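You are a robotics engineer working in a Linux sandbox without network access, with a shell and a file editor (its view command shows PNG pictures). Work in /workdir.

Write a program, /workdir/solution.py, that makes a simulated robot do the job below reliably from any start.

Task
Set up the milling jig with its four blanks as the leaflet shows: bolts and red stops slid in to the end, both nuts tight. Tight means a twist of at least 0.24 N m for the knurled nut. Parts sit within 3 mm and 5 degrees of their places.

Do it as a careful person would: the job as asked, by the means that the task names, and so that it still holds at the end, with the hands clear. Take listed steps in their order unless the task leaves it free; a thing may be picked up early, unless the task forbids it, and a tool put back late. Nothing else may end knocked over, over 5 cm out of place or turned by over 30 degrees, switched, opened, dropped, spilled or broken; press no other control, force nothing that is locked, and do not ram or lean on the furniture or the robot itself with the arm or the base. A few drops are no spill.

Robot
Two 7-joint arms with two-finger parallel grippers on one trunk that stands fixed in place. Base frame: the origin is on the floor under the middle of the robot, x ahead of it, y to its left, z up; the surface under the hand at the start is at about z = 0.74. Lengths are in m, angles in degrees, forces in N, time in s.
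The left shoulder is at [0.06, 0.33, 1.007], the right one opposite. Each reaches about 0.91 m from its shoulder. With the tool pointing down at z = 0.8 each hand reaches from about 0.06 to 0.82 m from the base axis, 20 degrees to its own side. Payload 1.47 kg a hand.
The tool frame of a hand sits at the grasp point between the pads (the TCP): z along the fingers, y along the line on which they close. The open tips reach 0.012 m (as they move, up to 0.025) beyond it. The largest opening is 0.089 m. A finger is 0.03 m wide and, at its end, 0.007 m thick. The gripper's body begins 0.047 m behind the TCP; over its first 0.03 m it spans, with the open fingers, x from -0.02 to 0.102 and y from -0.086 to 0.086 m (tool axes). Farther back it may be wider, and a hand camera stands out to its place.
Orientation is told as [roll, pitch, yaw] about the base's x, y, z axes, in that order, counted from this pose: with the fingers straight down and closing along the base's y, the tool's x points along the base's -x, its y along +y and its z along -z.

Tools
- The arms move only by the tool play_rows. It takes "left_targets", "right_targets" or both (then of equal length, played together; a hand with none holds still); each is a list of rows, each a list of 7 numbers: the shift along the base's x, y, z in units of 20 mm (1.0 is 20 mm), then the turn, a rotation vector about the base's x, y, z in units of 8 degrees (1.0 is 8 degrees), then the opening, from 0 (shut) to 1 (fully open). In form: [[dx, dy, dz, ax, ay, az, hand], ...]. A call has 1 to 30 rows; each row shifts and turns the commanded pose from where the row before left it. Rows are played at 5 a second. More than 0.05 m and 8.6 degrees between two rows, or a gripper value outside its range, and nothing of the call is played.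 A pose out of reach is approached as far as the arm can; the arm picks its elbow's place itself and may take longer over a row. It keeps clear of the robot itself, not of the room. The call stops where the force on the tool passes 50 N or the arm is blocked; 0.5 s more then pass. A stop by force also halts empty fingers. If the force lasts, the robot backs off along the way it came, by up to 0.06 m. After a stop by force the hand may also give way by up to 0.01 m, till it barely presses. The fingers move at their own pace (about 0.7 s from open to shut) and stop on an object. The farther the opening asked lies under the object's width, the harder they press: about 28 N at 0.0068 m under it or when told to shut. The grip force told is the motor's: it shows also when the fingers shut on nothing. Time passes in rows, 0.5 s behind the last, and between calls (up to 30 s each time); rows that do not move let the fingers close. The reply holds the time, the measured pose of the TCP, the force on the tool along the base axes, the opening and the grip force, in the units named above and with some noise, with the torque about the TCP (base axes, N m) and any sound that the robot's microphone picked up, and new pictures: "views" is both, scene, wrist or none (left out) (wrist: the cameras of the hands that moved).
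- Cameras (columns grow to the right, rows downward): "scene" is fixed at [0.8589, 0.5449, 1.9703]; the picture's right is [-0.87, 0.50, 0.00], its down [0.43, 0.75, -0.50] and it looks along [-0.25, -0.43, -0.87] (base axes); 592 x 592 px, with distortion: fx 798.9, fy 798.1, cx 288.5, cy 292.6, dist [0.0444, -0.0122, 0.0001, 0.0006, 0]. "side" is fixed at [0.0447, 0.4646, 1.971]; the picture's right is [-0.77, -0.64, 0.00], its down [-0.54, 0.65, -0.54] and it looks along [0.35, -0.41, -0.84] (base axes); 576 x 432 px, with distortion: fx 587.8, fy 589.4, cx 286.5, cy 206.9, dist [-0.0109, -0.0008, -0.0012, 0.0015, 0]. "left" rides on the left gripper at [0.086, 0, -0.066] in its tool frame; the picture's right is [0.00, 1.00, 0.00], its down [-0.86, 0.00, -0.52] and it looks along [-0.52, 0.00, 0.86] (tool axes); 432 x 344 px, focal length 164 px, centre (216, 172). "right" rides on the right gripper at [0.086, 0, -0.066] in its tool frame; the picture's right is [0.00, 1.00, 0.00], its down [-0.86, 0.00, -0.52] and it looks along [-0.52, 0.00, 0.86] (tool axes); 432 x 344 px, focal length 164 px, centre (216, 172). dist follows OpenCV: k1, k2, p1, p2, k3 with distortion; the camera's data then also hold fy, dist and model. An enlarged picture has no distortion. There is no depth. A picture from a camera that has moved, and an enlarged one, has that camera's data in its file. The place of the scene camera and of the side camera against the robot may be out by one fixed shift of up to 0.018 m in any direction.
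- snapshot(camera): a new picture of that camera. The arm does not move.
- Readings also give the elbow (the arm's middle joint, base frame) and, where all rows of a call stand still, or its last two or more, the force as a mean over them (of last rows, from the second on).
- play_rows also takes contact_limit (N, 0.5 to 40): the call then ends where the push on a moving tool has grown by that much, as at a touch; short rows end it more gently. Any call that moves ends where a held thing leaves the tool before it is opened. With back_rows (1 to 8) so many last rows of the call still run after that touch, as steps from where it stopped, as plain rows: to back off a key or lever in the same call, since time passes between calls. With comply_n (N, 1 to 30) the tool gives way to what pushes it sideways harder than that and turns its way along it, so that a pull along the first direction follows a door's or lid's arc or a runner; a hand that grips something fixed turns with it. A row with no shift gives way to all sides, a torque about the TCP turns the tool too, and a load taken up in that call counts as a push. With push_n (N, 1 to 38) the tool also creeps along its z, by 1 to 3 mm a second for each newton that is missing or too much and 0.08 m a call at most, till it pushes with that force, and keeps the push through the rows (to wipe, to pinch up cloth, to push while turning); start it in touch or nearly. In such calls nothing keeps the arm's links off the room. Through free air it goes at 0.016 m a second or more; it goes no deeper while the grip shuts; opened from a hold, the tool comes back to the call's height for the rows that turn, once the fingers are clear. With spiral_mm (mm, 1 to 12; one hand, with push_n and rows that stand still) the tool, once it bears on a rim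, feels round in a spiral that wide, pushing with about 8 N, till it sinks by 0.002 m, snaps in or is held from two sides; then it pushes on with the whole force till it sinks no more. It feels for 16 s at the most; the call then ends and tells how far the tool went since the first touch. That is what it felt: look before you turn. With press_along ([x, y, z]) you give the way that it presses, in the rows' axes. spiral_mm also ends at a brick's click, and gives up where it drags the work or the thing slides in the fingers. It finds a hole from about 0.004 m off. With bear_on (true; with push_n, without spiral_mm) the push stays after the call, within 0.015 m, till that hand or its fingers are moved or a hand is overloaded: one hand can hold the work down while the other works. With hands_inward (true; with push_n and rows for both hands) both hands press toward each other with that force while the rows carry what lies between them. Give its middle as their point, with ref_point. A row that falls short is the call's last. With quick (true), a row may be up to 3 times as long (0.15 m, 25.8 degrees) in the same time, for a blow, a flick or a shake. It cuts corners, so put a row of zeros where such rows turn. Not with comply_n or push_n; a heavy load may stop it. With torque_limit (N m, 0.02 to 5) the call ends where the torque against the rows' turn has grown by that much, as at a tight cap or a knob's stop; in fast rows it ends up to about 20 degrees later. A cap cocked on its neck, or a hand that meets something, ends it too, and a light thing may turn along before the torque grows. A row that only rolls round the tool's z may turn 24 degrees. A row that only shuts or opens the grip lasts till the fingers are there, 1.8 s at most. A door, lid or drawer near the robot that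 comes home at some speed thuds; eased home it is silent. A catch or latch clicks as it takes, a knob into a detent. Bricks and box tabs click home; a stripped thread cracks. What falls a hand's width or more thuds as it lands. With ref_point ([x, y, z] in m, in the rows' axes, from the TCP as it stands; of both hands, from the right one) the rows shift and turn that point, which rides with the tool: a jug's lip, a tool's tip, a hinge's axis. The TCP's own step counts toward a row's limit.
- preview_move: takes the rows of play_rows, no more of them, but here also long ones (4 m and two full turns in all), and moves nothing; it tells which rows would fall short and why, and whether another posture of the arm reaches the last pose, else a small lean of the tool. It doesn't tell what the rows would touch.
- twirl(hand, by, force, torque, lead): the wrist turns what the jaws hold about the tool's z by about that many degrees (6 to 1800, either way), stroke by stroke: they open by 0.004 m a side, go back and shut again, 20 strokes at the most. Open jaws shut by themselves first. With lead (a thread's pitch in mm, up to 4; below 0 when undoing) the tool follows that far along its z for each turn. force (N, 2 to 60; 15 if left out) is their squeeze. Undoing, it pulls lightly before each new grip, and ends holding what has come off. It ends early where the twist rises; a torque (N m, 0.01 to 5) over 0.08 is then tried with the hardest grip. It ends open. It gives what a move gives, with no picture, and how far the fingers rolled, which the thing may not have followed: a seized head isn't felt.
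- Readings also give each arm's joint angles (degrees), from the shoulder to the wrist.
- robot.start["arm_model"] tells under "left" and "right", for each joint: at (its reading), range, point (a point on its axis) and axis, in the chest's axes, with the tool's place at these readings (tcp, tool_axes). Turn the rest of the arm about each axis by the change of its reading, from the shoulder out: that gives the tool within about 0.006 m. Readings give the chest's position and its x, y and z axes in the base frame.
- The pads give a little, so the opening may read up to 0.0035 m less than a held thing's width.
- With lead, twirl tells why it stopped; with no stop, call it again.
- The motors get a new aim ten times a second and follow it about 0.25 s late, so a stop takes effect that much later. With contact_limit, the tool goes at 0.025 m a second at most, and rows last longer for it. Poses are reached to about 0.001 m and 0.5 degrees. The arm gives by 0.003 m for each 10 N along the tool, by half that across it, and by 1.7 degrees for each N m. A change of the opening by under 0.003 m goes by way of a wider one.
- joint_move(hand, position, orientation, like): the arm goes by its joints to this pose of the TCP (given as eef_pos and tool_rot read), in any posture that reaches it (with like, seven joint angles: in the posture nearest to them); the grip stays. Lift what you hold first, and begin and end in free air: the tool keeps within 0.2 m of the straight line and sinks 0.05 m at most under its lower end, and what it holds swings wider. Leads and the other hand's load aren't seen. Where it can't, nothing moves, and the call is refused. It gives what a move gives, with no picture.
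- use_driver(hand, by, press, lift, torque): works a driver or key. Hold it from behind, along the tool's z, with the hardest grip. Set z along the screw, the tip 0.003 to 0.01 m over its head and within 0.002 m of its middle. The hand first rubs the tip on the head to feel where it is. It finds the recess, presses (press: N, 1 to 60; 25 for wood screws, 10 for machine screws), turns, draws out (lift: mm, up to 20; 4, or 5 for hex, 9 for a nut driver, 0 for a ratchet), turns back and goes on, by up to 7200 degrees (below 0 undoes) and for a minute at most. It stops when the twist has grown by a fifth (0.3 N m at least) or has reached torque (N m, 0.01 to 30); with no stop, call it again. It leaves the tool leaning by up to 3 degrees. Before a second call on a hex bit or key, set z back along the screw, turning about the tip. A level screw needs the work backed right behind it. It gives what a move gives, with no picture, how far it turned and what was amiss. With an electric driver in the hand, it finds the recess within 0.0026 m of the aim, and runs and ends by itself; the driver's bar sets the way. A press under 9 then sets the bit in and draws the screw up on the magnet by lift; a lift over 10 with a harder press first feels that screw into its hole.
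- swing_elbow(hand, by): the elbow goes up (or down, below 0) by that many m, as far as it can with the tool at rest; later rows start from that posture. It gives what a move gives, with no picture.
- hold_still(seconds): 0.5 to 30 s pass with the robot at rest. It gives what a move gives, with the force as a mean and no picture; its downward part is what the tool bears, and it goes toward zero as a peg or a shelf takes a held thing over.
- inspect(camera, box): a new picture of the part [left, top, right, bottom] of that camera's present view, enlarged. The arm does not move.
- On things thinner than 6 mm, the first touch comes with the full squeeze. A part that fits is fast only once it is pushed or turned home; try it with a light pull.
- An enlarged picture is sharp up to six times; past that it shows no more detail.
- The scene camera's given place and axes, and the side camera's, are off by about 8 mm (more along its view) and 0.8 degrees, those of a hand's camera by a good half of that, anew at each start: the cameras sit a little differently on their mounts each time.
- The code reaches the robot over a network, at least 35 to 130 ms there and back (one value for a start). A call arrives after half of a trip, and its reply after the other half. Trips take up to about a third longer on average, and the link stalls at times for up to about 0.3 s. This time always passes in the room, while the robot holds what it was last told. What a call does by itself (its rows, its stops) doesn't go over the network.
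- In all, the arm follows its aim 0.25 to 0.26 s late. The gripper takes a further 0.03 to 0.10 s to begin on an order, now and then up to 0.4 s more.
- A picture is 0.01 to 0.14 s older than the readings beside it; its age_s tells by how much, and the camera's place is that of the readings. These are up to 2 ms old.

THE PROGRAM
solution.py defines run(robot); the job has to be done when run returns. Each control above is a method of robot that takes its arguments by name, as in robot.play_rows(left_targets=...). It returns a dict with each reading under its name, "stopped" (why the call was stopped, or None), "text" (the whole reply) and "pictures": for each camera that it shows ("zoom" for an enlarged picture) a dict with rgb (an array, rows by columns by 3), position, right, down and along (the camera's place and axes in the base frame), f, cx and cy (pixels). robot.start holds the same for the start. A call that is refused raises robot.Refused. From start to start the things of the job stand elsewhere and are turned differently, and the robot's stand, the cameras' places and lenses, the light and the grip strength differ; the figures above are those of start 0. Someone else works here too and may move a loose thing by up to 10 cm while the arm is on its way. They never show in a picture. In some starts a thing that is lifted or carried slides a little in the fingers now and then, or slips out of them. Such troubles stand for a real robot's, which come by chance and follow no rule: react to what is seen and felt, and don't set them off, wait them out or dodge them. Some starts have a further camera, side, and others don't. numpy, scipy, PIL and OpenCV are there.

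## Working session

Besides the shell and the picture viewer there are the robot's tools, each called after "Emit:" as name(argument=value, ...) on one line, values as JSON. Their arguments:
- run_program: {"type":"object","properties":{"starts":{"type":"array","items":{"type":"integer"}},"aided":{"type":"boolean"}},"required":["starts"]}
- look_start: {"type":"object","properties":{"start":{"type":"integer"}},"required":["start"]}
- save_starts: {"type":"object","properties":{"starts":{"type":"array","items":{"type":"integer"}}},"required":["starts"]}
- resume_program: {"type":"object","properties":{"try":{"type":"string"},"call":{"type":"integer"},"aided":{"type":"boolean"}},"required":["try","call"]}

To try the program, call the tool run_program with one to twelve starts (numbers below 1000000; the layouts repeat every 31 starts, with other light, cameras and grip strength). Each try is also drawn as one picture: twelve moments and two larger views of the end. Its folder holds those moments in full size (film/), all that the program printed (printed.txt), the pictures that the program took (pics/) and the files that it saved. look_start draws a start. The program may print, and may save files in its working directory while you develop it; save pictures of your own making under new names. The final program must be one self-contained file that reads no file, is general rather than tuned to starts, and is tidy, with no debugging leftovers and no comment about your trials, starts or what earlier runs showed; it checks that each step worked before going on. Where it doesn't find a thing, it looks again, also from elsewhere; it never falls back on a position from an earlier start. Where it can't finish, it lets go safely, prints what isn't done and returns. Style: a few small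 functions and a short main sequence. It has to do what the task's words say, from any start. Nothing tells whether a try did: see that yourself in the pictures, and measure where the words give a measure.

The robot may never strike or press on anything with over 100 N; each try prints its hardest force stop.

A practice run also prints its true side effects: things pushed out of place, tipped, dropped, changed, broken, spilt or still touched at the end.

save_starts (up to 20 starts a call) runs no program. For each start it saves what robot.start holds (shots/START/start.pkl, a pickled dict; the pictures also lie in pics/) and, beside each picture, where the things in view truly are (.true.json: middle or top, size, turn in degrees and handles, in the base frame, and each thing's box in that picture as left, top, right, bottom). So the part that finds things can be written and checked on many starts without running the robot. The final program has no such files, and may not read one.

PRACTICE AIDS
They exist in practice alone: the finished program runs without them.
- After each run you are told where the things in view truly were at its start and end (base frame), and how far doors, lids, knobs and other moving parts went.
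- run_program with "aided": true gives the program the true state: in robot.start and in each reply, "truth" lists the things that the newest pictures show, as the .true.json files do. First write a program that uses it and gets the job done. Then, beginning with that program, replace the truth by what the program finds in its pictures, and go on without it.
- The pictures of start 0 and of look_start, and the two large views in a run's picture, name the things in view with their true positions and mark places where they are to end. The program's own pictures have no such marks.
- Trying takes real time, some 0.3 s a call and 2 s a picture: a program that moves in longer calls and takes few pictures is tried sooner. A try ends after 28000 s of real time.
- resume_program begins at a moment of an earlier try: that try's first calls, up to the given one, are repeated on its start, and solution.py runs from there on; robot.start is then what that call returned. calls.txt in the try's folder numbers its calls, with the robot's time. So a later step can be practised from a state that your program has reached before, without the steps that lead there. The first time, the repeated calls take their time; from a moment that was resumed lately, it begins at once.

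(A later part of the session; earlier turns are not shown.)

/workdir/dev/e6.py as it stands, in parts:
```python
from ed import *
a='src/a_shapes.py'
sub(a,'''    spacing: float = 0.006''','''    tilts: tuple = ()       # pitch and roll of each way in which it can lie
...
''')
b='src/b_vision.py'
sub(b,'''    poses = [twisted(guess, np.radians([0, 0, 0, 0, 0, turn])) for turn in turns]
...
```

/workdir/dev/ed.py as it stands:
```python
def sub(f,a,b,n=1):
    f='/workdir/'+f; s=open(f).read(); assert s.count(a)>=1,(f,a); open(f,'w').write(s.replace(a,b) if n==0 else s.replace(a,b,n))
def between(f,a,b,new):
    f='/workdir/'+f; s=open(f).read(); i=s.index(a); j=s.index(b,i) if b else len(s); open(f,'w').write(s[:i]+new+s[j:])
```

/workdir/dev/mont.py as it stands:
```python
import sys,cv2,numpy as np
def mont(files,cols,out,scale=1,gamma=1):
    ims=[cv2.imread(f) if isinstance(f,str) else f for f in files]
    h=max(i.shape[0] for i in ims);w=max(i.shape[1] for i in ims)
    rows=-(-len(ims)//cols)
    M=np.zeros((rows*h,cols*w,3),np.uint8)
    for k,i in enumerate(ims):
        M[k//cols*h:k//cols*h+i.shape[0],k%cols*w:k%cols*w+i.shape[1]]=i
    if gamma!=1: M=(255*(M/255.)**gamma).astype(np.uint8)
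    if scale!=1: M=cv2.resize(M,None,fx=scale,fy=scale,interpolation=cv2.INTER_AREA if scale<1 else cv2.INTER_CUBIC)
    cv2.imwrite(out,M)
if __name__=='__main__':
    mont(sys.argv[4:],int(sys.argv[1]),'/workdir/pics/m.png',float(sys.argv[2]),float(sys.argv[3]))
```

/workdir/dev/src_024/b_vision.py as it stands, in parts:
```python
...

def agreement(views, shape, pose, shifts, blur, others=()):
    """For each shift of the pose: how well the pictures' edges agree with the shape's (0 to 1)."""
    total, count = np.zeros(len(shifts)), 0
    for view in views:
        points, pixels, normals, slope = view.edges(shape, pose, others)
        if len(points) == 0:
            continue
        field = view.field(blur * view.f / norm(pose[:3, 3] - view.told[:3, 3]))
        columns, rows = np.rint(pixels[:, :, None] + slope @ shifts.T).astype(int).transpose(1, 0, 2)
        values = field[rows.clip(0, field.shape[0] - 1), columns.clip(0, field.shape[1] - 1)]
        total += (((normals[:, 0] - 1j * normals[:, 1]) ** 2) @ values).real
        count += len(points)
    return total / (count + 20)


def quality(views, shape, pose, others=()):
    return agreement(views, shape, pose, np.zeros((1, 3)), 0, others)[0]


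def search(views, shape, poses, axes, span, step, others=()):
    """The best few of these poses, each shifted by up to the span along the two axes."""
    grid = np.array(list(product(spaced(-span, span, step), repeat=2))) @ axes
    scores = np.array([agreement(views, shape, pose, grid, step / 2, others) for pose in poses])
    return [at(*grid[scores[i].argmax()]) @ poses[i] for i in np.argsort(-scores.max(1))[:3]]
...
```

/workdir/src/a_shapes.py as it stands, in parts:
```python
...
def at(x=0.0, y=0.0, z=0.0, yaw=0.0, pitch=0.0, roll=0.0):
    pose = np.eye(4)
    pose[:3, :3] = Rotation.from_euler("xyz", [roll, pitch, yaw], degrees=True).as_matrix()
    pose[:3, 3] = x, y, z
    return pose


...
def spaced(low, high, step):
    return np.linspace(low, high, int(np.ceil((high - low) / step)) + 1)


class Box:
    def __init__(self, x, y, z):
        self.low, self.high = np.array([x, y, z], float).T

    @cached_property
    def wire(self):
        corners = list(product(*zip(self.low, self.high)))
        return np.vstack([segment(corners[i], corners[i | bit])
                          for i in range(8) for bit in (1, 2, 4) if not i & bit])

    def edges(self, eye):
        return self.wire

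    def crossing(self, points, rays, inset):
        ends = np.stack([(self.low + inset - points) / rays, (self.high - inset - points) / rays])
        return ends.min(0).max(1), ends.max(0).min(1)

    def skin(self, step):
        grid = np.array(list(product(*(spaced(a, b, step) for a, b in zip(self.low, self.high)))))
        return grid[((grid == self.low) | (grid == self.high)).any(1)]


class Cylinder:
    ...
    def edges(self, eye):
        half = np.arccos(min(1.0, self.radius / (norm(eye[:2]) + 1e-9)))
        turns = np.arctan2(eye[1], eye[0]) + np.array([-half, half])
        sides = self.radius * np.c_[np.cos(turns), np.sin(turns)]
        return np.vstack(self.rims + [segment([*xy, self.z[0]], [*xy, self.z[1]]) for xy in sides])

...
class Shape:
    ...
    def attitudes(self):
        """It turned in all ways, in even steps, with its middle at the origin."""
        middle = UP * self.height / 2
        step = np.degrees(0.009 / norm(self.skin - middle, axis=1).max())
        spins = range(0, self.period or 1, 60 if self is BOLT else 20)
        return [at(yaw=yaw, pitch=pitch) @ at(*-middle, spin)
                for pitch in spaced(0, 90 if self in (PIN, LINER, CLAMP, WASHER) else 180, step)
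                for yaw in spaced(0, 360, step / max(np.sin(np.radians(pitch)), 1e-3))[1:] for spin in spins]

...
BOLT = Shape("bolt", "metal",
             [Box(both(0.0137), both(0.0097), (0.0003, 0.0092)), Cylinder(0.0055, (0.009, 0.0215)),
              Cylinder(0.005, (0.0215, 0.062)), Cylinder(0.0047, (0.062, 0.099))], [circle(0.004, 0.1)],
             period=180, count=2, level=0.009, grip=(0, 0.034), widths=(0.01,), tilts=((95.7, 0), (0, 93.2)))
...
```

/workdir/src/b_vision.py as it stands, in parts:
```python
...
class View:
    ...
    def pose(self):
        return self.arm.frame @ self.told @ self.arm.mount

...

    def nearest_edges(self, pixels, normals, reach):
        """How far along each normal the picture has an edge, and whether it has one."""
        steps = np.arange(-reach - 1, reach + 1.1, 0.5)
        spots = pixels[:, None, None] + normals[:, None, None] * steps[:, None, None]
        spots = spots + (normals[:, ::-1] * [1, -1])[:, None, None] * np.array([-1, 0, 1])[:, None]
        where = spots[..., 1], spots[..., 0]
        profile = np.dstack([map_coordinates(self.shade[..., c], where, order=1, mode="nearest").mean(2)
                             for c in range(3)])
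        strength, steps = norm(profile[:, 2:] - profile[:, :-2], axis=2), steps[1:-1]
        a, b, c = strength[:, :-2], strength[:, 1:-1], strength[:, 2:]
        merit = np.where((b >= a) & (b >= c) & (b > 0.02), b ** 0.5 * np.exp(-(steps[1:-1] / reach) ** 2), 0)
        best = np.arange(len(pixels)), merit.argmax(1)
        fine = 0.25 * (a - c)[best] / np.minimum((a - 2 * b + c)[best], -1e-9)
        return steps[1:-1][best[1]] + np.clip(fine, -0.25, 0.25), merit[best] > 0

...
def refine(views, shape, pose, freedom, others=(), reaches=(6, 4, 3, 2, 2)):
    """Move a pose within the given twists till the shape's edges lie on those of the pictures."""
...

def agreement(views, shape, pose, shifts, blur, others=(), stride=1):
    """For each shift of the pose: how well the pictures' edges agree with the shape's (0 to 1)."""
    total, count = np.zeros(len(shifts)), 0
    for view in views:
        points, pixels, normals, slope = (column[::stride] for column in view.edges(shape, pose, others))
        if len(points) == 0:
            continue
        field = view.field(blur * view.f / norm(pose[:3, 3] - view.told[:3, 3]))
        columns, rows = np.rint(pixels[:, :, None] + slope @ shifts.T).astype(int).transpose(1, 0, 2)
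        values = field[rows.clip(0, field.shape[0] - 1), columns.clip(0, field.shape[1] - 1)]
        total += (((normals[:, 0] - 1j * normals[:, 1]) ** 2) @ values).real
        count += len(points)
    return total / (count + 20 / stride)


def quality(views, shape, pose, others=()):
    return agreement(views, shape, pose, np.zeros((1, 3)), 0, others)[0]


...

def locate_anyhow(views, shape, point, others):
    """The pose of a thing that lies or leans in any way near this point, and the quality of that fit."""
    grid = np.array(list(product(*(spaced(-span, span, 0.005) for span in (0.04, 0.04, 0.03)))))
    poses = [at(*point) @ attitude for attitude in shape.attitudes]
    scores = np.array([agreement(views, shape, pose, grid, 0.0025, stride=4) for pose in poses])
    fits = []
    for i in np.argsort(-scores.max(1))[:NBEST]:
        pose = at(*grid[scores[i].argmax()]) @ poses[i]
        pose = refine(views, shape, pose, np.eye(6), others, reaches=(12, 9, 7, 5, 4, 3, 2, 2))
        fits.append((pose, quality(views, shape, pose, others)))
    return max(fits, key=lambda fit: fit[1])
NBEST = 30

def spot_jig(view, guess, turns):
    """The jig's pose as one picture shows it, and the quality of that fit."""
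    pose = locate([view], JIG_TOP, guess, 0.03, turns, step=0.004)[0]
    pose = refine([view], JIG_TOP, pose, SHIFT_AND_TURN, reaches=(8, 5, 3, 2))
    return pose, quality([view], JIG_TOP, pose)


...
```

```bash
cd /workdir && cat dev/logs.py dev/chaos.py dev/cbuild.sh dev/brief.py; echo ------; cat dev/t22.py dev/t23.py dev/t24.py dev/t18.py dev/t9.py dev/show.py dev/ed.py
```

```text
# ---- dev only
import pickle, time, os
np.set_printoptions(precision=4, suppress=True, linewidth=200)
LOG = []; T0 = time.time()
CLOCK = [0.0, 0]
def _fmt(a):
    if isinstance(a, (float, np.floating)): return "%.4g" % a
    if isinstance(a, (list, tuple)): return "[" + " ".join(_fmt(x) for x in a) + "]"
    return str(a)
def log2(*a):
    s = "%5.0f %4.0f %4.0f " % (CLOCK[0], time.time() - T0, time.process_time()) + " ".join(_fmt(x) for x in a)
    LOG.append(s)
    if os.environ.get("VERB"): print(s)
    else:
        with open("log.txt", "a") as f: f.write(s + "\n")
def log(*a):
    log2(*a)
    if not os.environ.get("VERB") and os.environ.get("SHOW"): print(LOG[-1])
def log_call(arm, control, options):
    r = arm.reply; CLOCK[0] = r["clock"]
    o = {k: (len(v) if k.endswith("targets") else v) for k, v in options.items() if k not in ("position", "orientation", "like")}
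    p = arm.pose
    log2("      .", control, o, (p[:3, 3] * 1000).round(1), angles(p @ DOWN).round(1), "F", arm.read("ft_force"), "M", arm.read("moment"), "o", arm.opening, "j", arm.read("joint angles").round().astype(int), (r["stopped"] or "").replace("the twist at the wrist rose to the torque asked for", "TIGHT").replace("the force on the tool changed by as much as was asked; the commanded pose now lies on the row's line, as far along as the tool got", "TOUCH"))
    extra = [l for l in r["text"].split("\n") if not l.startswith(("left_", "right_", "clock", "chest", "left joints allow", "right joints allow", "stopped in")) and l.strip()]
    extra = [l for l in extra if not l.startswith(("stopped: the twist",))]
    if extra: log2("        |", " | ".join(extra)[:500])
def draw(v, items, scale=2):
    im = cv2.resize((255 * (v.rgb[..., ::-1] / 255.) ** .7).astype(np.uint8), None, fx=scale, fy=scale, interpolation=cv2.INTER_CUBIC)
    for k, it in enumerate(items):
        for p in v.edges(*it)[1]:
            x, y = ((p + .5) * scale).astype(int); im[y, x] = ((0, 255, 0), (255, 0, 255), (0, 255, 255))[k % 3]
    return im
def vdict(v):
    return dict(arm=v.arm.name, rgb=v.rgb, f=v.f, centre=v.centre, told=v.told, opening=2 * v.fingers[0].low[1], mount=v.arm.mount, frame=v.arm.frame, wood=v.arm.wood)
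def dump(tag, v, *items):
    CLOCK[1] += 1
    name = "d%03d_%s" % (CLOCK[1], tag)
    pass
    pickle.dump((vdict(v), [(i[0].name if i[0] not in (JIG_TOP, BOLT_END) else "jig_top" if i[0] is JIG_TOP else "bolt_end", i[1], [(o.shape.name, o.pose) for o in (i[2] if len(i) > 2 else [])]) for i in items]), open(name + ".pkl", "wb"))
    log2("      pic", name)
KEEP = {}
RESUME = LIMIT = None
def describe(p):
    T = p.part.pose @ p.grasp; G = p.seat.pose @ at(yaw=p.turn) @ p.grasp
    return '%-6s %-5s room %4.1f from %s yaw %4.0f lean %2.0f w %.0f shift %.0f psi %3.0f -> %s yaw %4.0f psi %3.0f' % (p.part.shape.name, p.arm.name, p.room * 1000, p.part.pose[:2, 3].round(3), angles(T @ DOWN)[0], tilt(T @ DOWN), p.width * 1000, 1000 * norm((p.grasp @ at(z=tip_depth(p.width)))[:2, 3] - [p.part.shape.grip[0], 0]), p.arm.winding(T), p.seat.pose[:2, 3].round(3), angles(G @ DOWN)[0], p.arm.winding(G))
def save_state(b):
    t = max(a.reply["clock"] for a in b.arms)
    L = lambda X: [(k.shape.name, k.pose) for k in X]
    pickle.dump((b.jig, L(b.furniture), L(b.loose), L(b.mounted), [(a.mount, a.frame, a.wood, a.asked, a.bias) for a in b.arms]), open("state_%07.1f.pkl" % t, "wb"))
def load_state(b):
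    if RESUME is None or b.arms[0].reply["clock"] < 1: return False
    b.jig, F, L, M, A = pickle.loads(RESUME)
    b.furniture, b.loose, b.mounted = ([Thing(globals()[n.upper()], p) for n, p in X] for X in (F, L, M))
    for a, x in zip(b.arms, A): a.mount, a.frame, a.wood, a.asked, a.bias = x
    b.arm = max(b.arms, key=lambda a: apart(a.pose, a.home))
    return True
_survey, _seats, SKIP = survey, seats, [0]
def survey(bench):
    if load_state(bench): SKIP[0] = len(bench.mounted)
    else: _survey(bench)
def seats(jig):
    return _seats(jig)[SKIP[0]:LIMIT]

# ---- dev test: open the fingers on the way, to exercise the recovery
CH = {"rng": None, "fresh": False, "n": 0}
_grasp_part, _move, _persist, _sits_right = grasp_part, Arm.move, persist, sits_right
def grasp_part(plan):
    _grasp_part(plan); CH["fresh"] = True
def _cmove(self, *poses):
    if CH["fresh"] and self.load:
        CH["fresh"] = False
        rng = CH["rng"] = CH["rng"] or np.random.default_rng(SEED + int(self.pose[0, 3] * 1e5))
        if rng.random() < PROB:
            rows = self.rows(*poses)
            r = min(len(rows) - 1, int(rng.choice([4, 4, 5, 5, 5, 5, 6, 6, 6, 7, 7, 8, 9, 10, 12, 15])))
            rows = (rows + [self.row()] * 3)[:r + 3]
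            for row in rows[r:r + 2]: row[6] = min(1, (self.width + .008) / FULL_OPENING)
            CH["n"] += 1; log("TROUBLE", "=== DROP", CH["n"], self.load.shape.name, "row", r)
            self.play(rows + [self.row()] * 4)
            self.grip(0)
    _move(self, *poses)
Arm.move = _cmove
def secure(bench, nut): pass
def sits_right(bench, seat): return seat.shape is NUT or _sits_right(bench, seat)
def persist(bench, step, *arguments):
    try:
        for attempt in range(10):
            try:
                if attempt:
                    free_hand(bench); look_around(bench, 120 if attempt % 2 else 240)
                return step(bench, *arguments)
            except Trouble as trouble:
                log("TROUBLE", trouble); last = trouble
                if str(trouble).startswith("no "): break
        raise last
    except Trouble as trouble:
        log("TROUBLE", "=== FAILED", trouble); save_state(bench)
        CH["fresh"] = False; free_hand(bench); send_home(bench)
        seen = []
        for cam in ("scene", "side"):
            try: seen += bench.arm.robot.snapshot(camera=cam).get("truth", [])
            except Exception as e: log("no", cam)
        pickle.dump(seen, open("truth.pkl", "wb")); done = []
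        for t in seen:
            c = np.array(t.get("centre", t.get("middle", [0, 0, 0])))
            shape = next((s for s in PARTS if s.name in t["name"]), None)
            if shape and not any(p.shape is shape and norm(p.middle - c) < .012 for p in bench.loose + bench.mounted) and all(norm(c - d) > .005 for d in done):
                done.append(c); log("TROUBLE", "=== LOST", t["name"], c, apply(inv(bench.jig), c))
                for w in (100, 180, 260):
                    look_from(bench, at(*c), w)
                    dump("lost_wide_" + shape.name, bench.arm.look())
                    dump("lost_" + shape.name, bench.arm.look_at(c, .085))
        raise
#!/bin/bash
# cbuild.sh seed prob
cd /workdir; ./build.sh && cat dev/chaos.py >> solution.py && echo "SEED=$1; PROB=$2" >> solution.py
"""one line per move"""
import sys,glob,re
for r in sys.argv[1:]:
  for f in sorted(glob.glob(f'/workdir/runs/{r}*/log.txt')):
    print('==',f.split('/')[-2]); cur=''; surveyed=False; last=''
    num=lambda s:[float(x) for x in re.findall(r'-?\d+\.?\d*(?:e[-+]?\d+)?',s)]
    for l in open(f):
        t=l[:5].strip(); b=l[16:].strip(); w=b.split(' ')[0]
        if w=='PLAN':
            if cur.strip(): print(cur)
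            m=re.match(r'PLAN (\w+) +(\w+) +room +(\S+) .*lean +(\d+) w (\d+) shift (\d+)',b)
            cur='%4s %-6s %s r%s L%s w%s s%s%s'%(t,m[1],m[2][0],m[3],m[4],m[5],m[6],b[b.index(' ASIDE'):] if 'ASIDE' in b else '')
        elif w=='measure': n=num(b); cur+=' |m %.1f,%.1f %.0fd q%.2f'%(n[0],n[1],n[3],n[4])
        elif w=='hold': n=num(b); cur+=' |h %.1f,%.1f,%.1f %.0f,%.0f,%.0f q%.2f/%.2f/%.2f'%tuple(n[:9])
        elif w=='SLID': cur+=' SLID(%.1f,%.1f,%.1f %.0f,%.0f,%.0f)'%tuple(last[6:12])
        elif w=='jig' and cur: n=num(b); cur+=' j%.1f q%.2f'%((n[0]**2+n[1]**2+n[2]**2)**.5,n[-1])
        elif w=='bolt': n=num(b); cur+=' b%.1f,%.1f q%.2f'%(n[0],n[1],n[-1])
        elif w in('apron','slid','lowered','SPIRAL','set','pushed'): n=num(b); cur+=' %s %.1f,%.1f,%.1f'%(w[:3] if w!='SPIRAL' else w,*n[:3])
        elif b.startswith('| fingers'): cur+=' tw%d'%num(b)[0]
        elif b.startswith('. twirl'): cur+=' T' if 'TIGHT' in b else (' '+b[b.rindex(']')+1:].strip())
        elif w in('recognise','TROUBLE','moved','missing') or (w=='found' and surveyed) or (w=='|' ) or (b.startswith('. ') and 'stopped' in b and 'TOUCH' not in b):
            if cur.strip(): print(cur); cur='      '
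            if w=='|' and b[:75]==last: continue
            last=b[:75]
            if w=='missing': surveyed=True
            print('%4s    !! %s'%(t,b[:230]))
    print(cur); print('end',l[:16])
------
"""why no righting plan"""
from load import *
from t9 import from_state
for r in sys.argv[1:]:
    b=from_state(sorted(glob.glob(f'/workdir/runs/{r}/state*'))[-1])
    for part in b.loose:
        if not part.toppled: continue
        print(r,part.shape.name,'jig frame',apply(inv(b.jig),part.middle),angles(inv(b.jig)@part.pose),'leaflet',(inv(b.jig)@b.furniture[0].pose)[:2,3],angles(b.furniture[0].pose)[0])
        pts=obstacles(b,part.pose,part,reach=.3); rows=[]
        for (cost,grasp,width,rest),arm in product(lying_grasps(part),b.arms):
            T=part.pose@grasp
            rows.append((room(b,arm,[part.pose],grasp,width,pts),clearance(T,width,pts),arm.slack(T),arm.name,width,round(tilt(T@DOWN)),round(angles(T@DOWN)[0]),round(tilt(rest))))
        for x in sorted(rows,key=lambda x:(-x[0],-x[1]))[:5]: print('   ',np.round(x[:3],4),x[3:])
        print('   best clearance',[ (round(x[1],4),round(x[2],3),x[3:]) for x in sorted(rows,key=lambda x:-x[1])[:4]])
        t=time.time(); p=plan_recovery(b,part); print('  ->',p and describe(p),time.time()-t)
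"""6-DoF search on the lost parts"""
from show import *
from t9 import from_state
import re
rng=np.random.default_rng(0); ims=[]
for r in sys.argv[2:]:
    D=f'/workdir/runs/{r}'; b=from_state(sorted(glob.glob(D+'/state*'))[-1])
    lost=[np.array(m.split(),float) for m in re.findall(r'=== LOST \w+ \w+ \[([^\]]*)\]',open(D+'/log.txt').read())]
    F=[f for f in sorted(glob.glob(D+'/d*_lost_*.pkl')) if 'wide' not in f]
    for k,c in enumerate(lost):
        V=[loadd(f)[0] for f in F[3*k:3*k+3]]; shape=getattr(S,F[3*k].split('_')[-1][:-4].upper())
        if sys.argv[1]!='same': shape=getattr(S,sys.argv[1].upper())
        for use in (V[::2],V):
            p=np.r_[c[:2]+rng.uniform(-.035,.035,2),TABLE+.037]; t=time.time()
            pose,q=locate_anyhow(use,shape,p,b.things()); T=Thing(shape,pose)
            print(r,shape.name,len(shape.attitudes),len(use),'q %.2f'%q,np.round([quality([v],shape,pose,b.things()) for v in V],2),'off',((T.middle-c)*1000).round(0),'tilt %.0f'%tilt(pose),'%.0fs'%(time.time()-t),flush=True)
        ims+=[draw(v,[(shape,pose,b.things())],1) for v in V]
mont(ims,6,'/workdir/pics/m.png')
"""coarse stage variants: rank of the true pose"""
from show import *
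from t9 import from_state
import re,os
def cases():
    out=[]
    for r,k,shape,seed in (('62',0,LINER,None),('62',1,LINER,None),('64',0,BOLT,None),('71',0,BOLT,None),('72',1,LINER,None),('73',0,BOLT,None)):
        D=f'/workdir/runs/026_start{r}'; b=from_state(sorted(glob.glob(D+'/state*'))[-1])
        c=[np.array(m.split(),float) for m in re.findall(r'=== LOST \w+ \w+ \[([^\]]*)\]',open(D+'/log.txt').read())][k]
        F=[f for f in sorted(glob.glob(D+'/d*_lost_*.pkl')) if 'wide' not in f][3*k:3*k+3]
        out.append((r,shape,c,[loadd(f)[0] for f in F],b.things()))
    return out
def exact(view,points,pixels,slope,shifts):
    P=view.pose; depth=(points-P[:3,3])@P[:3,2]
    move=(slope.astype('f4')@shifts.T.astype('f4'))/(1+np.outer(1/depth,shifts@P[:3,2]).astype('f4'))[:,None]
    c,r=(pixels.astype('f4')[:,:,None]+move+.5).astype(int).transpose(1,0,2)
    return r.clip(0,343),c.clip(0,431)
def maps(view,rad,mode):
    key=(rad,mode)
    if key not in view.fields:
        f=view.field(1.0 if 's' in mode else 0)
        R=np.array([cv2.dilate(np.maximum(0,(f*np.exp(-2j*np.pi*k/12)).real).astype('f4'),cv2.getStructuringElement(cv2.MORPH_ELLIPSE,(2*rad+1,)*2)) for k in range(12)])
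        R=np.array([cv2.GaussianBlur(x,(0,0),rad/3) for x in R])
        if 'm' in mode: R=R-R.mean(0)
        if 'p' in mode: R=R-np.roll(R,6,0)*.5
        if 'q' in mode: R=R**2; R=R-np.roll(R,6,0)*.5
        view.fields[key]=R
    return view.fields[key]
def score(views,shape,pose,grid,modes):
    tot={m:0 for m in modes}; n=0
    for v in views:
        points,pixels,normals,slope=(c[::4] for c in v.edges(shape,pose))
        r,c=exact(v,points,pixels,slope,grid); n+=len(points); px=v.f/norm(pose[:3,3]-v.told[:3,3])
        k=np.rint(np.arctan2(normals[:,1],normals[:,0])/np.pi*12).astype(int)%12
        for m in modes:
            if m=='blur': tot[m]=tot[m]+(((normals[:,0]-1j*normals[:,1])**2)@v.field(.0025*px)[r,c]).real
            else: tot[m]=tot[m]+maps(v,5,m)[k[:,None],r,c].sum(0)
    return [tot[m]/(n+5) for m in modes]
if __name__=='__main__':
  rng=np.random.default_rng(1); modes=['blur','d','dm','dp','sdp','dq']; print(modes)
  for r,shape,c,V,others in cases():
    for use in (V[::2],V):
        p=np.r_[c[:2]+rng.uniform(-.035,.035,2),TABLE+.037]; t=time.time()
        grid=np.array(list(product(*(spaced(-s,s,.005) for s in(.04,.04,.03)))))
        poses=[at(*p)@a for a in shape.attitudes[::3 if shape is BOLT else 1]]
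        Sc=np.array([score(use,shape,P,grid,modes) for P in poses]); out=''
        for j,m in enumerate(modes):
            best=Sc[:,j].max(1); order=np.argsort(-best)
            d=np.array([norm(p+grid[Sc[i,j].argmax()]-c) for i in order]); good=np.flatnonzero(d<.012); bad=np.flatnonzero(d>=.012)
            out+=' | %3s %.2f/%.2f'%(good[0] if len(good) else '-',best[order[good[0]]] if len(good) else 0,best[order[bad[0]]])
        print(r,shape.name,len(use),out,'%.0fs'%(time.time()-t),flush=True)
"""plan_righting on random drops"""
from load import *
from t9 import from_state
from scipy.spatial import KDTree
from collections import Counter
rng=np.random.default_rng(int(sys.argv[1])); N=int(sys.argv[2]); only=sys.argv[3:]
runs=sorted(glob.glob('/workdir/runs/020_*'))
res={}
def drop(b,part,rest):
    pts=KDTree(np.vstack([t.skin[:,:2] for t in b.things(part) if t.shape is not LEAFLET]))
    for k in range(200):
        pose=at(*(part.pose[:2,3]+rng.normal(0,.04,2)),0,rng.uniform(0,360))@rest.pose
        t=Thing(part.shape,pose)
        if pts.query(t.skin[:,:2])[0].min()>.001 and t.middle[0]>.29 and apply(inv(b.jig),t.skin)[:,0].max()<(.15 if abs(t.middle[1]-b.jig[1,3])<.24 else .4): return pose
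for shape in PARTS:
  if only and shape.name not in only: continue
  for rest in shape.rests[1:]:
    out=[];t0=time.time()
    for n in range(N):
        while True:
            b=from_state(rng.choice(glob.glob(rng.choice(runs)+'/state_*')))
            if len(b.mounted)<19 and S._seats(b.jig)[len(b.mounted)].shape is shape and any(p.shape is shape for p in b.loose): break
        c=[p for p in b.loose if p.shape is shape]; part=c[rng.integers(len(c))]
        part.pose=drop(b,part,rest); steps=''; start=part.pose
        for k in range(6):
            if not part.toppled: break
            p=plan_recovery(b,part)
            if p is None: steps+='X'; break
            if p.part is not part: steps+='A'; p.part.pose=p.seat.pose@at(yaw=p.turn); continue
            steps+='%s(%.0f>%.0f r%.0f)'%('U' if tilt(p.seat.pose)<tilt(part.pose)-1 else 'm',tilt(p.tool@DOWN),tilt(p.seat.pose@p.grasp@DOWN),p.room*1000)
            part.pose=p.seat.pose
            if 0<tilt(part.pose)<shape.settles+1: part.pose=at(*part.middle[:2],TABLE)
        if part.toppled: steps+=str(((Thing(shape,start).middle-b.jig[:3,3])[:2]).round(2))
        out.append(steps)
    print(shape.name,round(tilt(rest.pose)),'fail',sum('[' in s for s in out),'/',N,'%.1fs'%((time.time()-t0)/N),'\n   ','  '.join(out),flush=True)
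from load import *
import os
def simulate(b,verbose=True):
    n=0;worst=1;t0=time.time()
    for seat in seats(b.jig)[len(b.mounted):]:
        for k in range(6):
            t=time.time()
            try: p=next_plan(b,seat)
            except Trouble as e: print('TROUBLE',e); return None
            n+=1
            worst=min(worst,p.room)
            if verbose or p.room<.003: print(describe(p),'' if p.seat is seat else 'ASIDE','%.1fs'%(time.time()-t))
            p.part.pose=p.seat.pose@at(yaw=p.turn)
            if p.seat is seat: b.loose.remove(p.part); b.mounted.append(seat); break
        else: print('LOOP'); return
    print('moves',n,'worst %.1f'%(worst*1000),'time %.0f'%(time.time()-t0)); return worst
def from_state(f):
    b=Bench(FakeRobot()); b.jig,F,L,M,A=pickle.load(open(f,'rb'))
    b.furniture,b.loose,b.mounted=([Thing(getattr(S,n.upper()),p) for n,p in X] for X in(F,L,M))
    return b
if __name__=='__main__':
  for f in sys.argv[1:]:
    if 'state' in f: b=from_state(f)
    else:
      b=Bench(FakeRobot()); b.jig,F,L=pickle.load(open(f,'rb'))
      b.furniture,b.loose=([Thing(getattr(S,n.upper()),p) for n,p in X] for X in(F,L))
    simulate(b)
"""show.py cols scale files.pkl... : overlays"""
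from load import *
def loadd(f):
    d,items=pickle.load(open(f,'rb'))
    a=Arm(FakeRobot(),d['arm']); a.mount,a.frame,a.wood=d['mount'],d['frame'],d['wood']
    sh=lambda n:getattr(S,n.upper())
    return mkview(d,a,False),[(sh(n),p,[Thing(sh(m),q) for m,q in o]) for n,p,o in items]
if __name__=='__main__':
    ims=[]
    for f in sys.argv[3:]:
        v,items=loadd(f); im=draw(v,items,int(sys.argv[2]))
        cv2.putText(im,f.split('/')[-1][:-4],(4,14),0,.5,(255,255,255)); ims.append(im)
    mont(ims,int(sys.argv[1]),'/workdir/pics/m.png')
def sub(f,a,b,n=1):
    f='/workdir/'+f; s=open(f).read(); assert s.count(a)>=1,(f,a); open(f,'w').write(s.replace(a,b) if n==0 else s.replace(a,b,n))
def between(f,a,b,new):
    f='/workdir/'+f; s=open(f).read(); i=s.index(a); j=s.index(b,i) if b else len(s); open(f,'w').write(s[:i]+new+s[j:])
```

```bash
cd /workdir && cat dev/load.py; grep -n "TROUBLE\|PLAN" runs/026_start67/log.txt | tail -28 | cut -c1-220; cd dev && PYTHONPATH=. timeout 500 python t22.py 026_start68 026_start66 026_start70 2>&1 | cut -c1-260; rm -f log.txt
```

```text
import sys,pickle,json,glob,numpy as np,cv2,time
import types
S=types.ModuleType('S'); sys.modules['S']=S
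src=''.join(open(f).read() for f in sorted(glob.glob('/workdir/src/[a-h]_*.py')))+open('/workdir/dev/logs.py').read()
exec(compile(src,'/workdir/_all.py','exec'),S.__dict__); open('/workdir/_all.py','w').write(src)
from S import *
np.set_printoptions(precision=4,suppress=True,linewidth=160)
class FakeRobot:
    class Refused(Exception): pass
    def preview_move(self,**k): return {'text':'ok'}
    start={f'{n}_{k}':v for n in('left','right') for k,v in(('opening',.089),('eef_pos',[.4,0,1]),('tool_rot',[0,0,0]),('joint angles',[0,0,0,90,0,70,-150]))}
def mkview(d,arm,wide,opening=.089):
    v=View.__new__(View); v.arm=arm
    for k in('rgb','f','centre','told'): setattr(v,k,d[k])
    v.fingers=finger(d.get('opening',opening))+[PALM]
    sm=cv2.GaussianBlur(v.rgb.astype(np.float32),(0,0),.7)
    if wide: arm.wood=wood_colour(sm,arm.wood)
    v.image=sm/arm.wood; v.fields={}
    return v
def load(run):
    V,jig=pickle.load(open(glob.glob(f'/workdir/runs/{run}/views.pkl')[0],'rb'))
    b=Bench(FakeRobot()); arms={a.name:a for a in b.arms}
    return {k:[mkview(d,arms[d['arm']],not k.startswith('cal')) for d in vs] for k,vs in V.items()},b,arms
def truth(start):
    out={}
    for f in glob.glob(f'/workdir/shots/{start}/pics/*.true.json'):
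        for t in json.load(open(f))['things']: out[(t['name'],tuple(t['centre']))]=t
    return list(out.values())
sys.path.insert(0,'/workdir/dev')
from mont import mont
141:   76  223   40 PLAN bolt   right room  7.0 from [ 0.65  -0.218] yaw -154 lean  0 w 10 shift 0 psi 196 -> [ 0.538 -0.008] yaw -120 psi 206 
200:  149  316   45 PLAN bolt   right room  7.0 from [ 0.68  -0.403] yaw  176 lean  0 w 10 shift 0 psi 183 -> [ 0.538 -0.188] yaw  170 psi 154 
216:  165  331   46 TROUBLE === DROP 1 bolt row 7
220:  169  335   46 TROUBLE a bolt slipped out of the right hand
244:  195  417   60 PLAN bolt   right room  7.0 from [ 0.582 -0.378] yaw -167 lean 21 w 10 shift 0 psi 200 -> [ 0.299 -0.386] yaw  103 psi 106 ASIDE
296:  243  508   74 PLAN bolt   right room  7.0 from [ 0.299 -0.389] yaw  103 lean 60 w 10 shift 6 psi 104 -> [ 0.288 -0.338] yaw  103 psi 109 ASIDE
309:  250  515   74 TROUBLE the right arm doesn't get to its place
321:  260  532   75 PLAN bolt   right room  7.0 from [ 0.299 -0.389] yaw  103 lean 60 w 10 shift 6 psi 104 -> [ 0.288 -0.338] yaw  103 psi 109 ASIDE
334:  268  539   76 TROUBLE the right arm doesn't get to its place
346:  278  557   77 PLAN bolt   right room  7.0 from [ 0.299 -0.389] yaw  103 lean 60 w 10 shift 6 psi 104 -> [ 0.288 -0.338] yaw  103 psi 109 ASIDE
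359:  286  563   77 TROUBLE the right arm doesn't get to its place
371:  295  578   78 PLAN bolt   right room  7.0 from [ 0.299 -0.389] yaw  103 lean 60 w 10 shift 6 psi 104 -> [ 0.288 -0.338] yaw  103 psi 109 ASIDE
384:  303  584   78 TROUBLE the right arm doesn't get to its place
396:  312  597   79 PLAN bolt   right room  7.0 from [ 0.299 -0.389] yaw  103 lean 60 w 10 shift 6 psi 104 -> [ 0.288 -0.338] yaw  103 psi 109 ASIDE
408:  322  603   79 TROUBLE the right arm doesn't get to its place
420:  333  621   81 PLAN bolt   right room  7.0 from [ 0.299 -0.389] yaw  103 lean 60 w 10 shift 6 psi 104 -> [ 0.288 -0.338] yaw  103 psi 109 ASIDE
433:  341  627   81 TROUBLE the right arm doesn't get to its place
445:  351  643   82 PLAN bolt   right room  7.0 from [ 0.299 -0.389] yaw  103 lean 60 w 10 shift 6 psi 104 -> [ 0.288 -0.338] yaw  103 psi 109 ASIDE
458:  358  650   82 TROUBLE the right arm doesn't get to its place
470:  368  666   83 PLAN bolt   right room  7.0 from [ 0.299 -0.389] yaw  103 lean 60 w 10 shift 6 psi 104 -> [ 0.288 -0.338] yaw  103 psi 109 ASIDE
483:  376  673   83 TROUBLE the right arm doesn't get to its place
495:  385  688   84 PLAN bolt   right room  7.0 from [ 0.299 -0.389] yaw  103 lean 60 w 10 shift 6 psi 104 -> [ 0.288 -0.338] yaw  103 psi 109 ASIDE
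508:  393  694   85 TROUBLE the right arm doesn't get to its place
509:  393  694   85 TROUBLE === FAILED the right arm doesn't get to its place
517:  402  705   85 TROUBLE === LOST flanged blank [0.368 0.02  0.771] [-0.1694  0.1187  0.031 ]
Traceback (most recent call last):
  File "/workdir/dev/t22.py", line 2, in <module>
    from load import *
  File "/workdir/dev/load.py", line 1, in <module>
    import sys,pickle,json,glob,numpy as np,cv2,time
ModuleNotFoundError: No module named 'cv2'
```

```bash
cd /workdir && sed -n 296,320p runs/026_start67/log.txt | cut -c1-300; cd dev && timeout 500 python t22.py 026_start68 026_start66 026_start70 2>&1 | cut -c1-260; rm -f log.txt
```

```text
  243  508   74 PLAN bolt   right room  7.0 from [ 0.299 -0.389] yaw  103 lean 60 w 10 shift 6 psi 104 -> [ 0.288 -0.338] yaw  103 psi 109 ASIDE
  248  512   74       . play_rows {'right_targets': 24} [ 313.8 -411.1  950.3] [158.8  39.7  -0. ] F [ 0.6 -0.4  0.3] M [-0.04 -0.02  0.02] o 0.0196 j [  35 -116  -42  181  -74   91   50] 
  248  512   74         | right hand out of reach, approached as far as the arm can: row 16 (row 16: joint 2, 4 at its end (1 is at the shoulder); short by 0.013 m and 8.0 degrees)
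  248  512   74         scatter [-26.3  74.8  -0.  -15.9 -13.7 -55.3] 7
  249  513   74       . play_rows {'right_targets': 10} [ 314.2 -409.5  950.3] [157.9  39.7   0.2] F [-0.7  0.   0. ] M [-0.02  0.01 -0.01] o 0.0196 j [  38 -116  -42  181  -75   93   52] 
  249  513   74         | right hand out of reach, approached as far as the arm can: row 1 (row 1: joint 2, 4 at its end (1 is at the shoulder); short by 0.004 m and 2.0 degrees)
  249  513   74         scatter [-26.7  73.2  -0.  -15.9 -13.7 -54.2] 1
  250  514   74       . play_rows {'right_targets': 10} [ 314.6 -408.9  950.5] [156.6  40.    0.3] F [ 0.7 -0.2 -0.6] M [0.01 0.05 0.02] o 0.0196 j [  40 -116  -41  181  -76   94   55] 
  250  514   74         | right hand out of reach, approached as far as the arm can: row 1 (row 1: joint 2, 4 at its end (1 is at the shoulder); short by 0.004 m and 2.0 degrees)
  250  514   74         scatter [-27.1  72.7  -0.  -15.8 -13.3 -52.8] 1
  250  515   74       . play_rows {'right_targets': 10} [ 314.4 -404.4  950.6] [153.6  40.6   0.2] F [-0.6  0.3  0.7] M [ 0.01  0.02 -0.02] o 0.0196 j [  47 -115  -38  181  -77   99   62] 
  250  515   74         | right hand out of reach, approached as far as the arm can: row 2 (row 2: joint 2, 4 at its end (1 is at the shoulder); short by 0.013 m and 7.0 degrees)
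  250  515   74         scatter [-27.   68.2  -0.  -15.6 -12.4 -49.9] 1
  250  515   74 TROUBLE the right arm doesn't get to its place
  252  516   74       . play_rows {'right_targets': 2} [ 314.3 -404.4  950.5] [153.6  40.5   0.2] F [-0.2  0.  -0.8] M [-0.02  0.01 -0.02] o 0.0196 j [  47 -115  -38  181  -77   99   62] 
  252  516   74         scatter [ 0.1  0.   0.  -0.  -0.1 -0. ] 1
  252  522   75    gone []
  252  522   75 missing []
  257  525   75       . play_rows {'right_targets': 18} [ 360.3 -560.8 1020.4] [-89.6   0.4  -0.1] F [-0.8 -0.3  0. ] M [ 0.   -0.01  0.  ] o 0.0196 j [ 68 -81 -53 120 -61 117 -72] 
  257  525   75         scatter [-0.3  0.8 -0.  -0.4 -0.1 -0.3] 2
  258  527   75       . play_rows {'right_targets': 3} [ 360.  -560.6 1020.2] [-89.6   0.    0.2] F [ 0.5 -0.6 -0.2] M [0.   0.03 0.01] o 0.0196 j [ 68 -81 -52 120 -61 116 -72] 
  258  527   75         scatter [ 0.3 -0.2  0.  -0.   0.2  0. ] 3
  260  528   75       . joint_move {'hand': 'right'} [ 360.4 -561.4 1020. ] [-89.6   0.    0.1] F [0.3 1.  0.4] M [-0.01  0.01 -0.02] o 0.0196 j [   5  -24  -36  127  -15   74 -115] 
  260  531   75       preview 5 every row is in reach
  260  532   75       preview 10 every row is in reach
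026_start68 pin jig frame [ 0.0618 -0.0426  0.0079] [96.5002 90.      0.    ] leaflet [0.1994 0.0629] -7.911280158188801
    [-0.0025 -0.0025  0.0376] ('left', np.float64(0.049), 0, -173, 90)
    [-0.0025 -0.0025  0.1252] ('right', np.float64(0.049), 0, -173, 90)
    [-0.0025 -0.0025  0.0376] ('left', np.float64(0.049), 0, 7, 90)
    [-0.0025 -0.0025  0.1252] ('right', np.float64(0.049), 0, 7, 90)
    [-0.0042 -0.0042  0.0391] ('right', np.float64(0.049), 21, -173, 90)
   best clearance [(np.float64(-0.0011), -1.0, ('left', np.float64(0.049), 15, 7, 90)), (np.float64(-0.0011), -1.0, ('right', np.float64(0.049), 15, 7, 90)), (np.float64(-0.0024), -1.0, ('left', np.float64(0.049), 12, 7, 90)), (np.float64(-0.0024), -1.0, ('rig
  -> None 1.6820967197418213
026_start66 stop jig frame [ 0.1584 -0.0378  0.008 ] [-92.5258  -0.      97.7   ] leaflet [ 0.1865 -0.0917] -3.522751591521635
    [-1.      0.032  -0.1026] ('left', 0.016, 0, -2, 98)
    [-1.      0.032  -0.0432] ('right', 0.016, 0, -2, 98)
    [-1.      0.0309 -1.    ] ('left', 0.016, 15, -2, 98)
    [-1.      0.0309 -1.    ] ('right', 0.016, 15, -2, 98)
    [-1.      0.0067 -0.0872] ('left', np.float64(0.0397), 8, -92, 98)
   best clearance [(np.float64(0.032), np.float64(-0.103), ('left', 0.016, 0, -2, 98)), (np.float64(0.032), np.float64(-0.043), ('right', 0.016, 0, -2, 98)), (np.float64(0.0309), -1.0, ('left', 0.016, 15, -2, 98)), (np.float64(0.0309), -1.0, ('right', 0.016, 1
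  -> None 1.180314064025879
026_start70 stop jig frame [-0.1256 -0.0252  0.008 ] [-170.5726   -0.      -97.7   ] leaflet [0.1939 0.0462] -10.04841336724567
    [-0.0022 -0.0022  0.1951] ('left', 0.016, 0, -81, 98)
    [-0.0022 -0.0022  0.1788] ('right', 0.016, 0, -81, 98)
    [-0.0022 -0.0022  0.1951] ('left', 0.016, 0, 99, 98)
    [-0.0022 -0.0022  0.1788] ('right', 0.016, 0, 99, 98)
    [-0.0041 -0.0041  0.2356] ('right', 0.016, 45, -81, 98)
   best clearance [(np.float64(-0.0022), np.float64(0.195), ('left', 0.016, 0, -81, 98)), (np.float64(-0.0022), np.float64(0.179), ('right', 0.016, 0, -81, 98)), (np.float64(-0.0022), np.float64(0.195), ('left', 0.016, 0, 99, 98)), (np.float64(-0.0022), np.flo
  -> None 1.355130910873413
```

```bash
cd /workdir && cp -r src dev/src_026 && cd dev && cat > e7.py <<'EOF'
from ed import *
# ---- vision
sub('src/b_vision.py','''    def nearest_edges(self, pixels, normals, reach):''','''    @cached_property
    def nearby(self):
        """For each of twelve directions of an edge's normal, how strong an edge lies near each pixel."""
        disc = cv2.getStructuringElement(cv2.MORPH_ELLIPSE, (11, 11))
        strengths = (np.maximum(0, (self.field(0) * np.exp(-1j * np.pi * k / 6)).real) for k in range(12))
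        return np.array([cv2.GaussianBlur(cv2.dilate(strength, disc), (0, 0), 1.7) for strength in strengths])

    def shifted(self, points, pixels, slope, shifts):
        """The rows and columns at which points are seen after each of these shifts."""
        axis, eye = self.pose[:3, 2:].T
        farther = 1 + np.outer(1 / ((points - eye) @ axis), shifts @ axis)
        columns, rows = np.rint(pixels[:, :, None] + slope @ shifts.T / farther[:, None]).astype(int).swapaxes(0, 1)
        return rows.clip(0, self.rgb.shape[0] - 1), columns.clip(0, self.rgb.shape[1] - 1)

    def nearest_edges(self, pixels, normals, reach):''')
between('src/b_vision.py','def agreement(','def quality(','''def agreement(views, shape, pose, shifts, blur, others=()):
    """For each shift of the pose: how well the pictures' edges agree with the shape's (0 to 1)."""
    total, count = np.zeros(len(shifts)), 20
    for view in views:
        points, pixels, normals, slope = view.edges(shape, pose, others)
        field = view.field(blur * view.f / norm(pose[:3, 3] - view.told[:3, 3]))
        total += ((normals @ [1, -1j]) ** 2 @ field[view.shifted(points, pixels, slope, shifts)]).real
        count += len(points)
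    return total / count


def likeness(views, shape, pose, shifts):
    """Like agreement, but quicker, and it bears with a pose that is only roughly right."""
    total, count = np.zeros(len(shifts)), 5
    for view in views:
        points, pixels, normals, slope = (column[::4] for column in view.edges(shape, pose))
        directions = np.rint(np.angle(normals @ [1, 1j]) * 12 / np.pi).astype(int) % 12
        total += view.nearby[(directions[:, None], *view.shifted(points, pixels, slope, shifts))].sum(0)
        count += len(points)
    return total / count


''')
between('src/b_vision.py','def locate_anyhow(','def spot_jig(','''def locate_anyhow(views, shape, point, others):
    """The pose of a thing that lies or leans in any way near this point, and the quality of that fit."""
    grid = np.array(list(product(*(spaced(-span, span, 0.005) for span in (0.04, 0.04, 0.03)))))
    poses = [at(*point) @ attitude for attitude in shape.attitudes]
    scores = np.array([likeness(views, shape, pose, grid) for pose in poses])
    fits = [refine(views, shape, at(*grid[scores[i].argmax()]) @ poses[i], np.eye(6), others, (9, 7, 5, 4, 3, 2, 2))
            for i in np.argsort(-scores.max(1))[:10]]
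    return max(((pose, quality(views, shape, pose, others)) for pose in fits), key=lambda fit: fit[1])


''')
sub('src/a_shapes.py',"spins = range(0, self.period or 1, 60 if self is BOLT else 20)","spins = range(0, self.period or 1, 180 if self is BOLT else 20)")
EOF
python e7.py && timeout 550 python t23.py same 026_start62 026_start64 026_start71 026_start72 026_start73; rm -f log.txt
```

```text
026_start62 liner 74 2 q 0.74 [0.76 0.77 0.69] off [ 4.  4. -0.] tilt 64 7s
026_start62 liner 74 3 q 0.77 [0.74 0.78 0.7 ] off [ 4.  4. -0.] tilt 64 10s
026_start62 liner 74 2 q 0.75 [0.71 0.71 0.76] off [ 3.  3. -1.] tilt 39 8s
026_start62 liner 74 3 q 0.75 [0.69 0.71 0.77] off [ 4.  3. -1.] tilt 38 10s
026_start64 bolt 450 2 q 0.37 [0.38 0.39 0.32] off [ 1.  1. -1.] tilt 113 19s
026_start64 bolt 450 3 q 0.55 [0.48 0.59 0.51] off [ 1.  1. -1.] tilt 117 27s
026_start71 bolt 450 2 q 0.41 [0.32 0.24 0.48] off [ 6.  7. -0.] tilt 94 18s
026_start71 bolt 450 3 q 0.34 [0.23 0.28 0.49] off [ 6.  7. -2.] tilt 90 28s
026_start72 liner 74 2 q 0.76 [0.74 0.71 0.72] off [ 2. -1. -0.] tilt 90 7s
026_start72 liner 74 3 q 0.77 [0.76 0.71 0.73] off [ 2. -1. -1.] tilt 90 9s
026_start72 liner 74 2 q 0.80 [0.77 0.7  0.77] off [ 2. -1. -0.] tilt 73 7s
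026_start72 liner 74 3 q 0.79 [0.73 0.73 0.79] off [ 2. -2. -1.] tilt 107 11s
026_start73 bolt 450 2 q 0.50 [0.46 0.57 0.49] off [-2.  7. -1.] tilt 72 20s
026_start73 bolt 450 3 q 0.54 [0.47 0.58 0.48] off [-2.  7. -1.] tilt 72 33s
```

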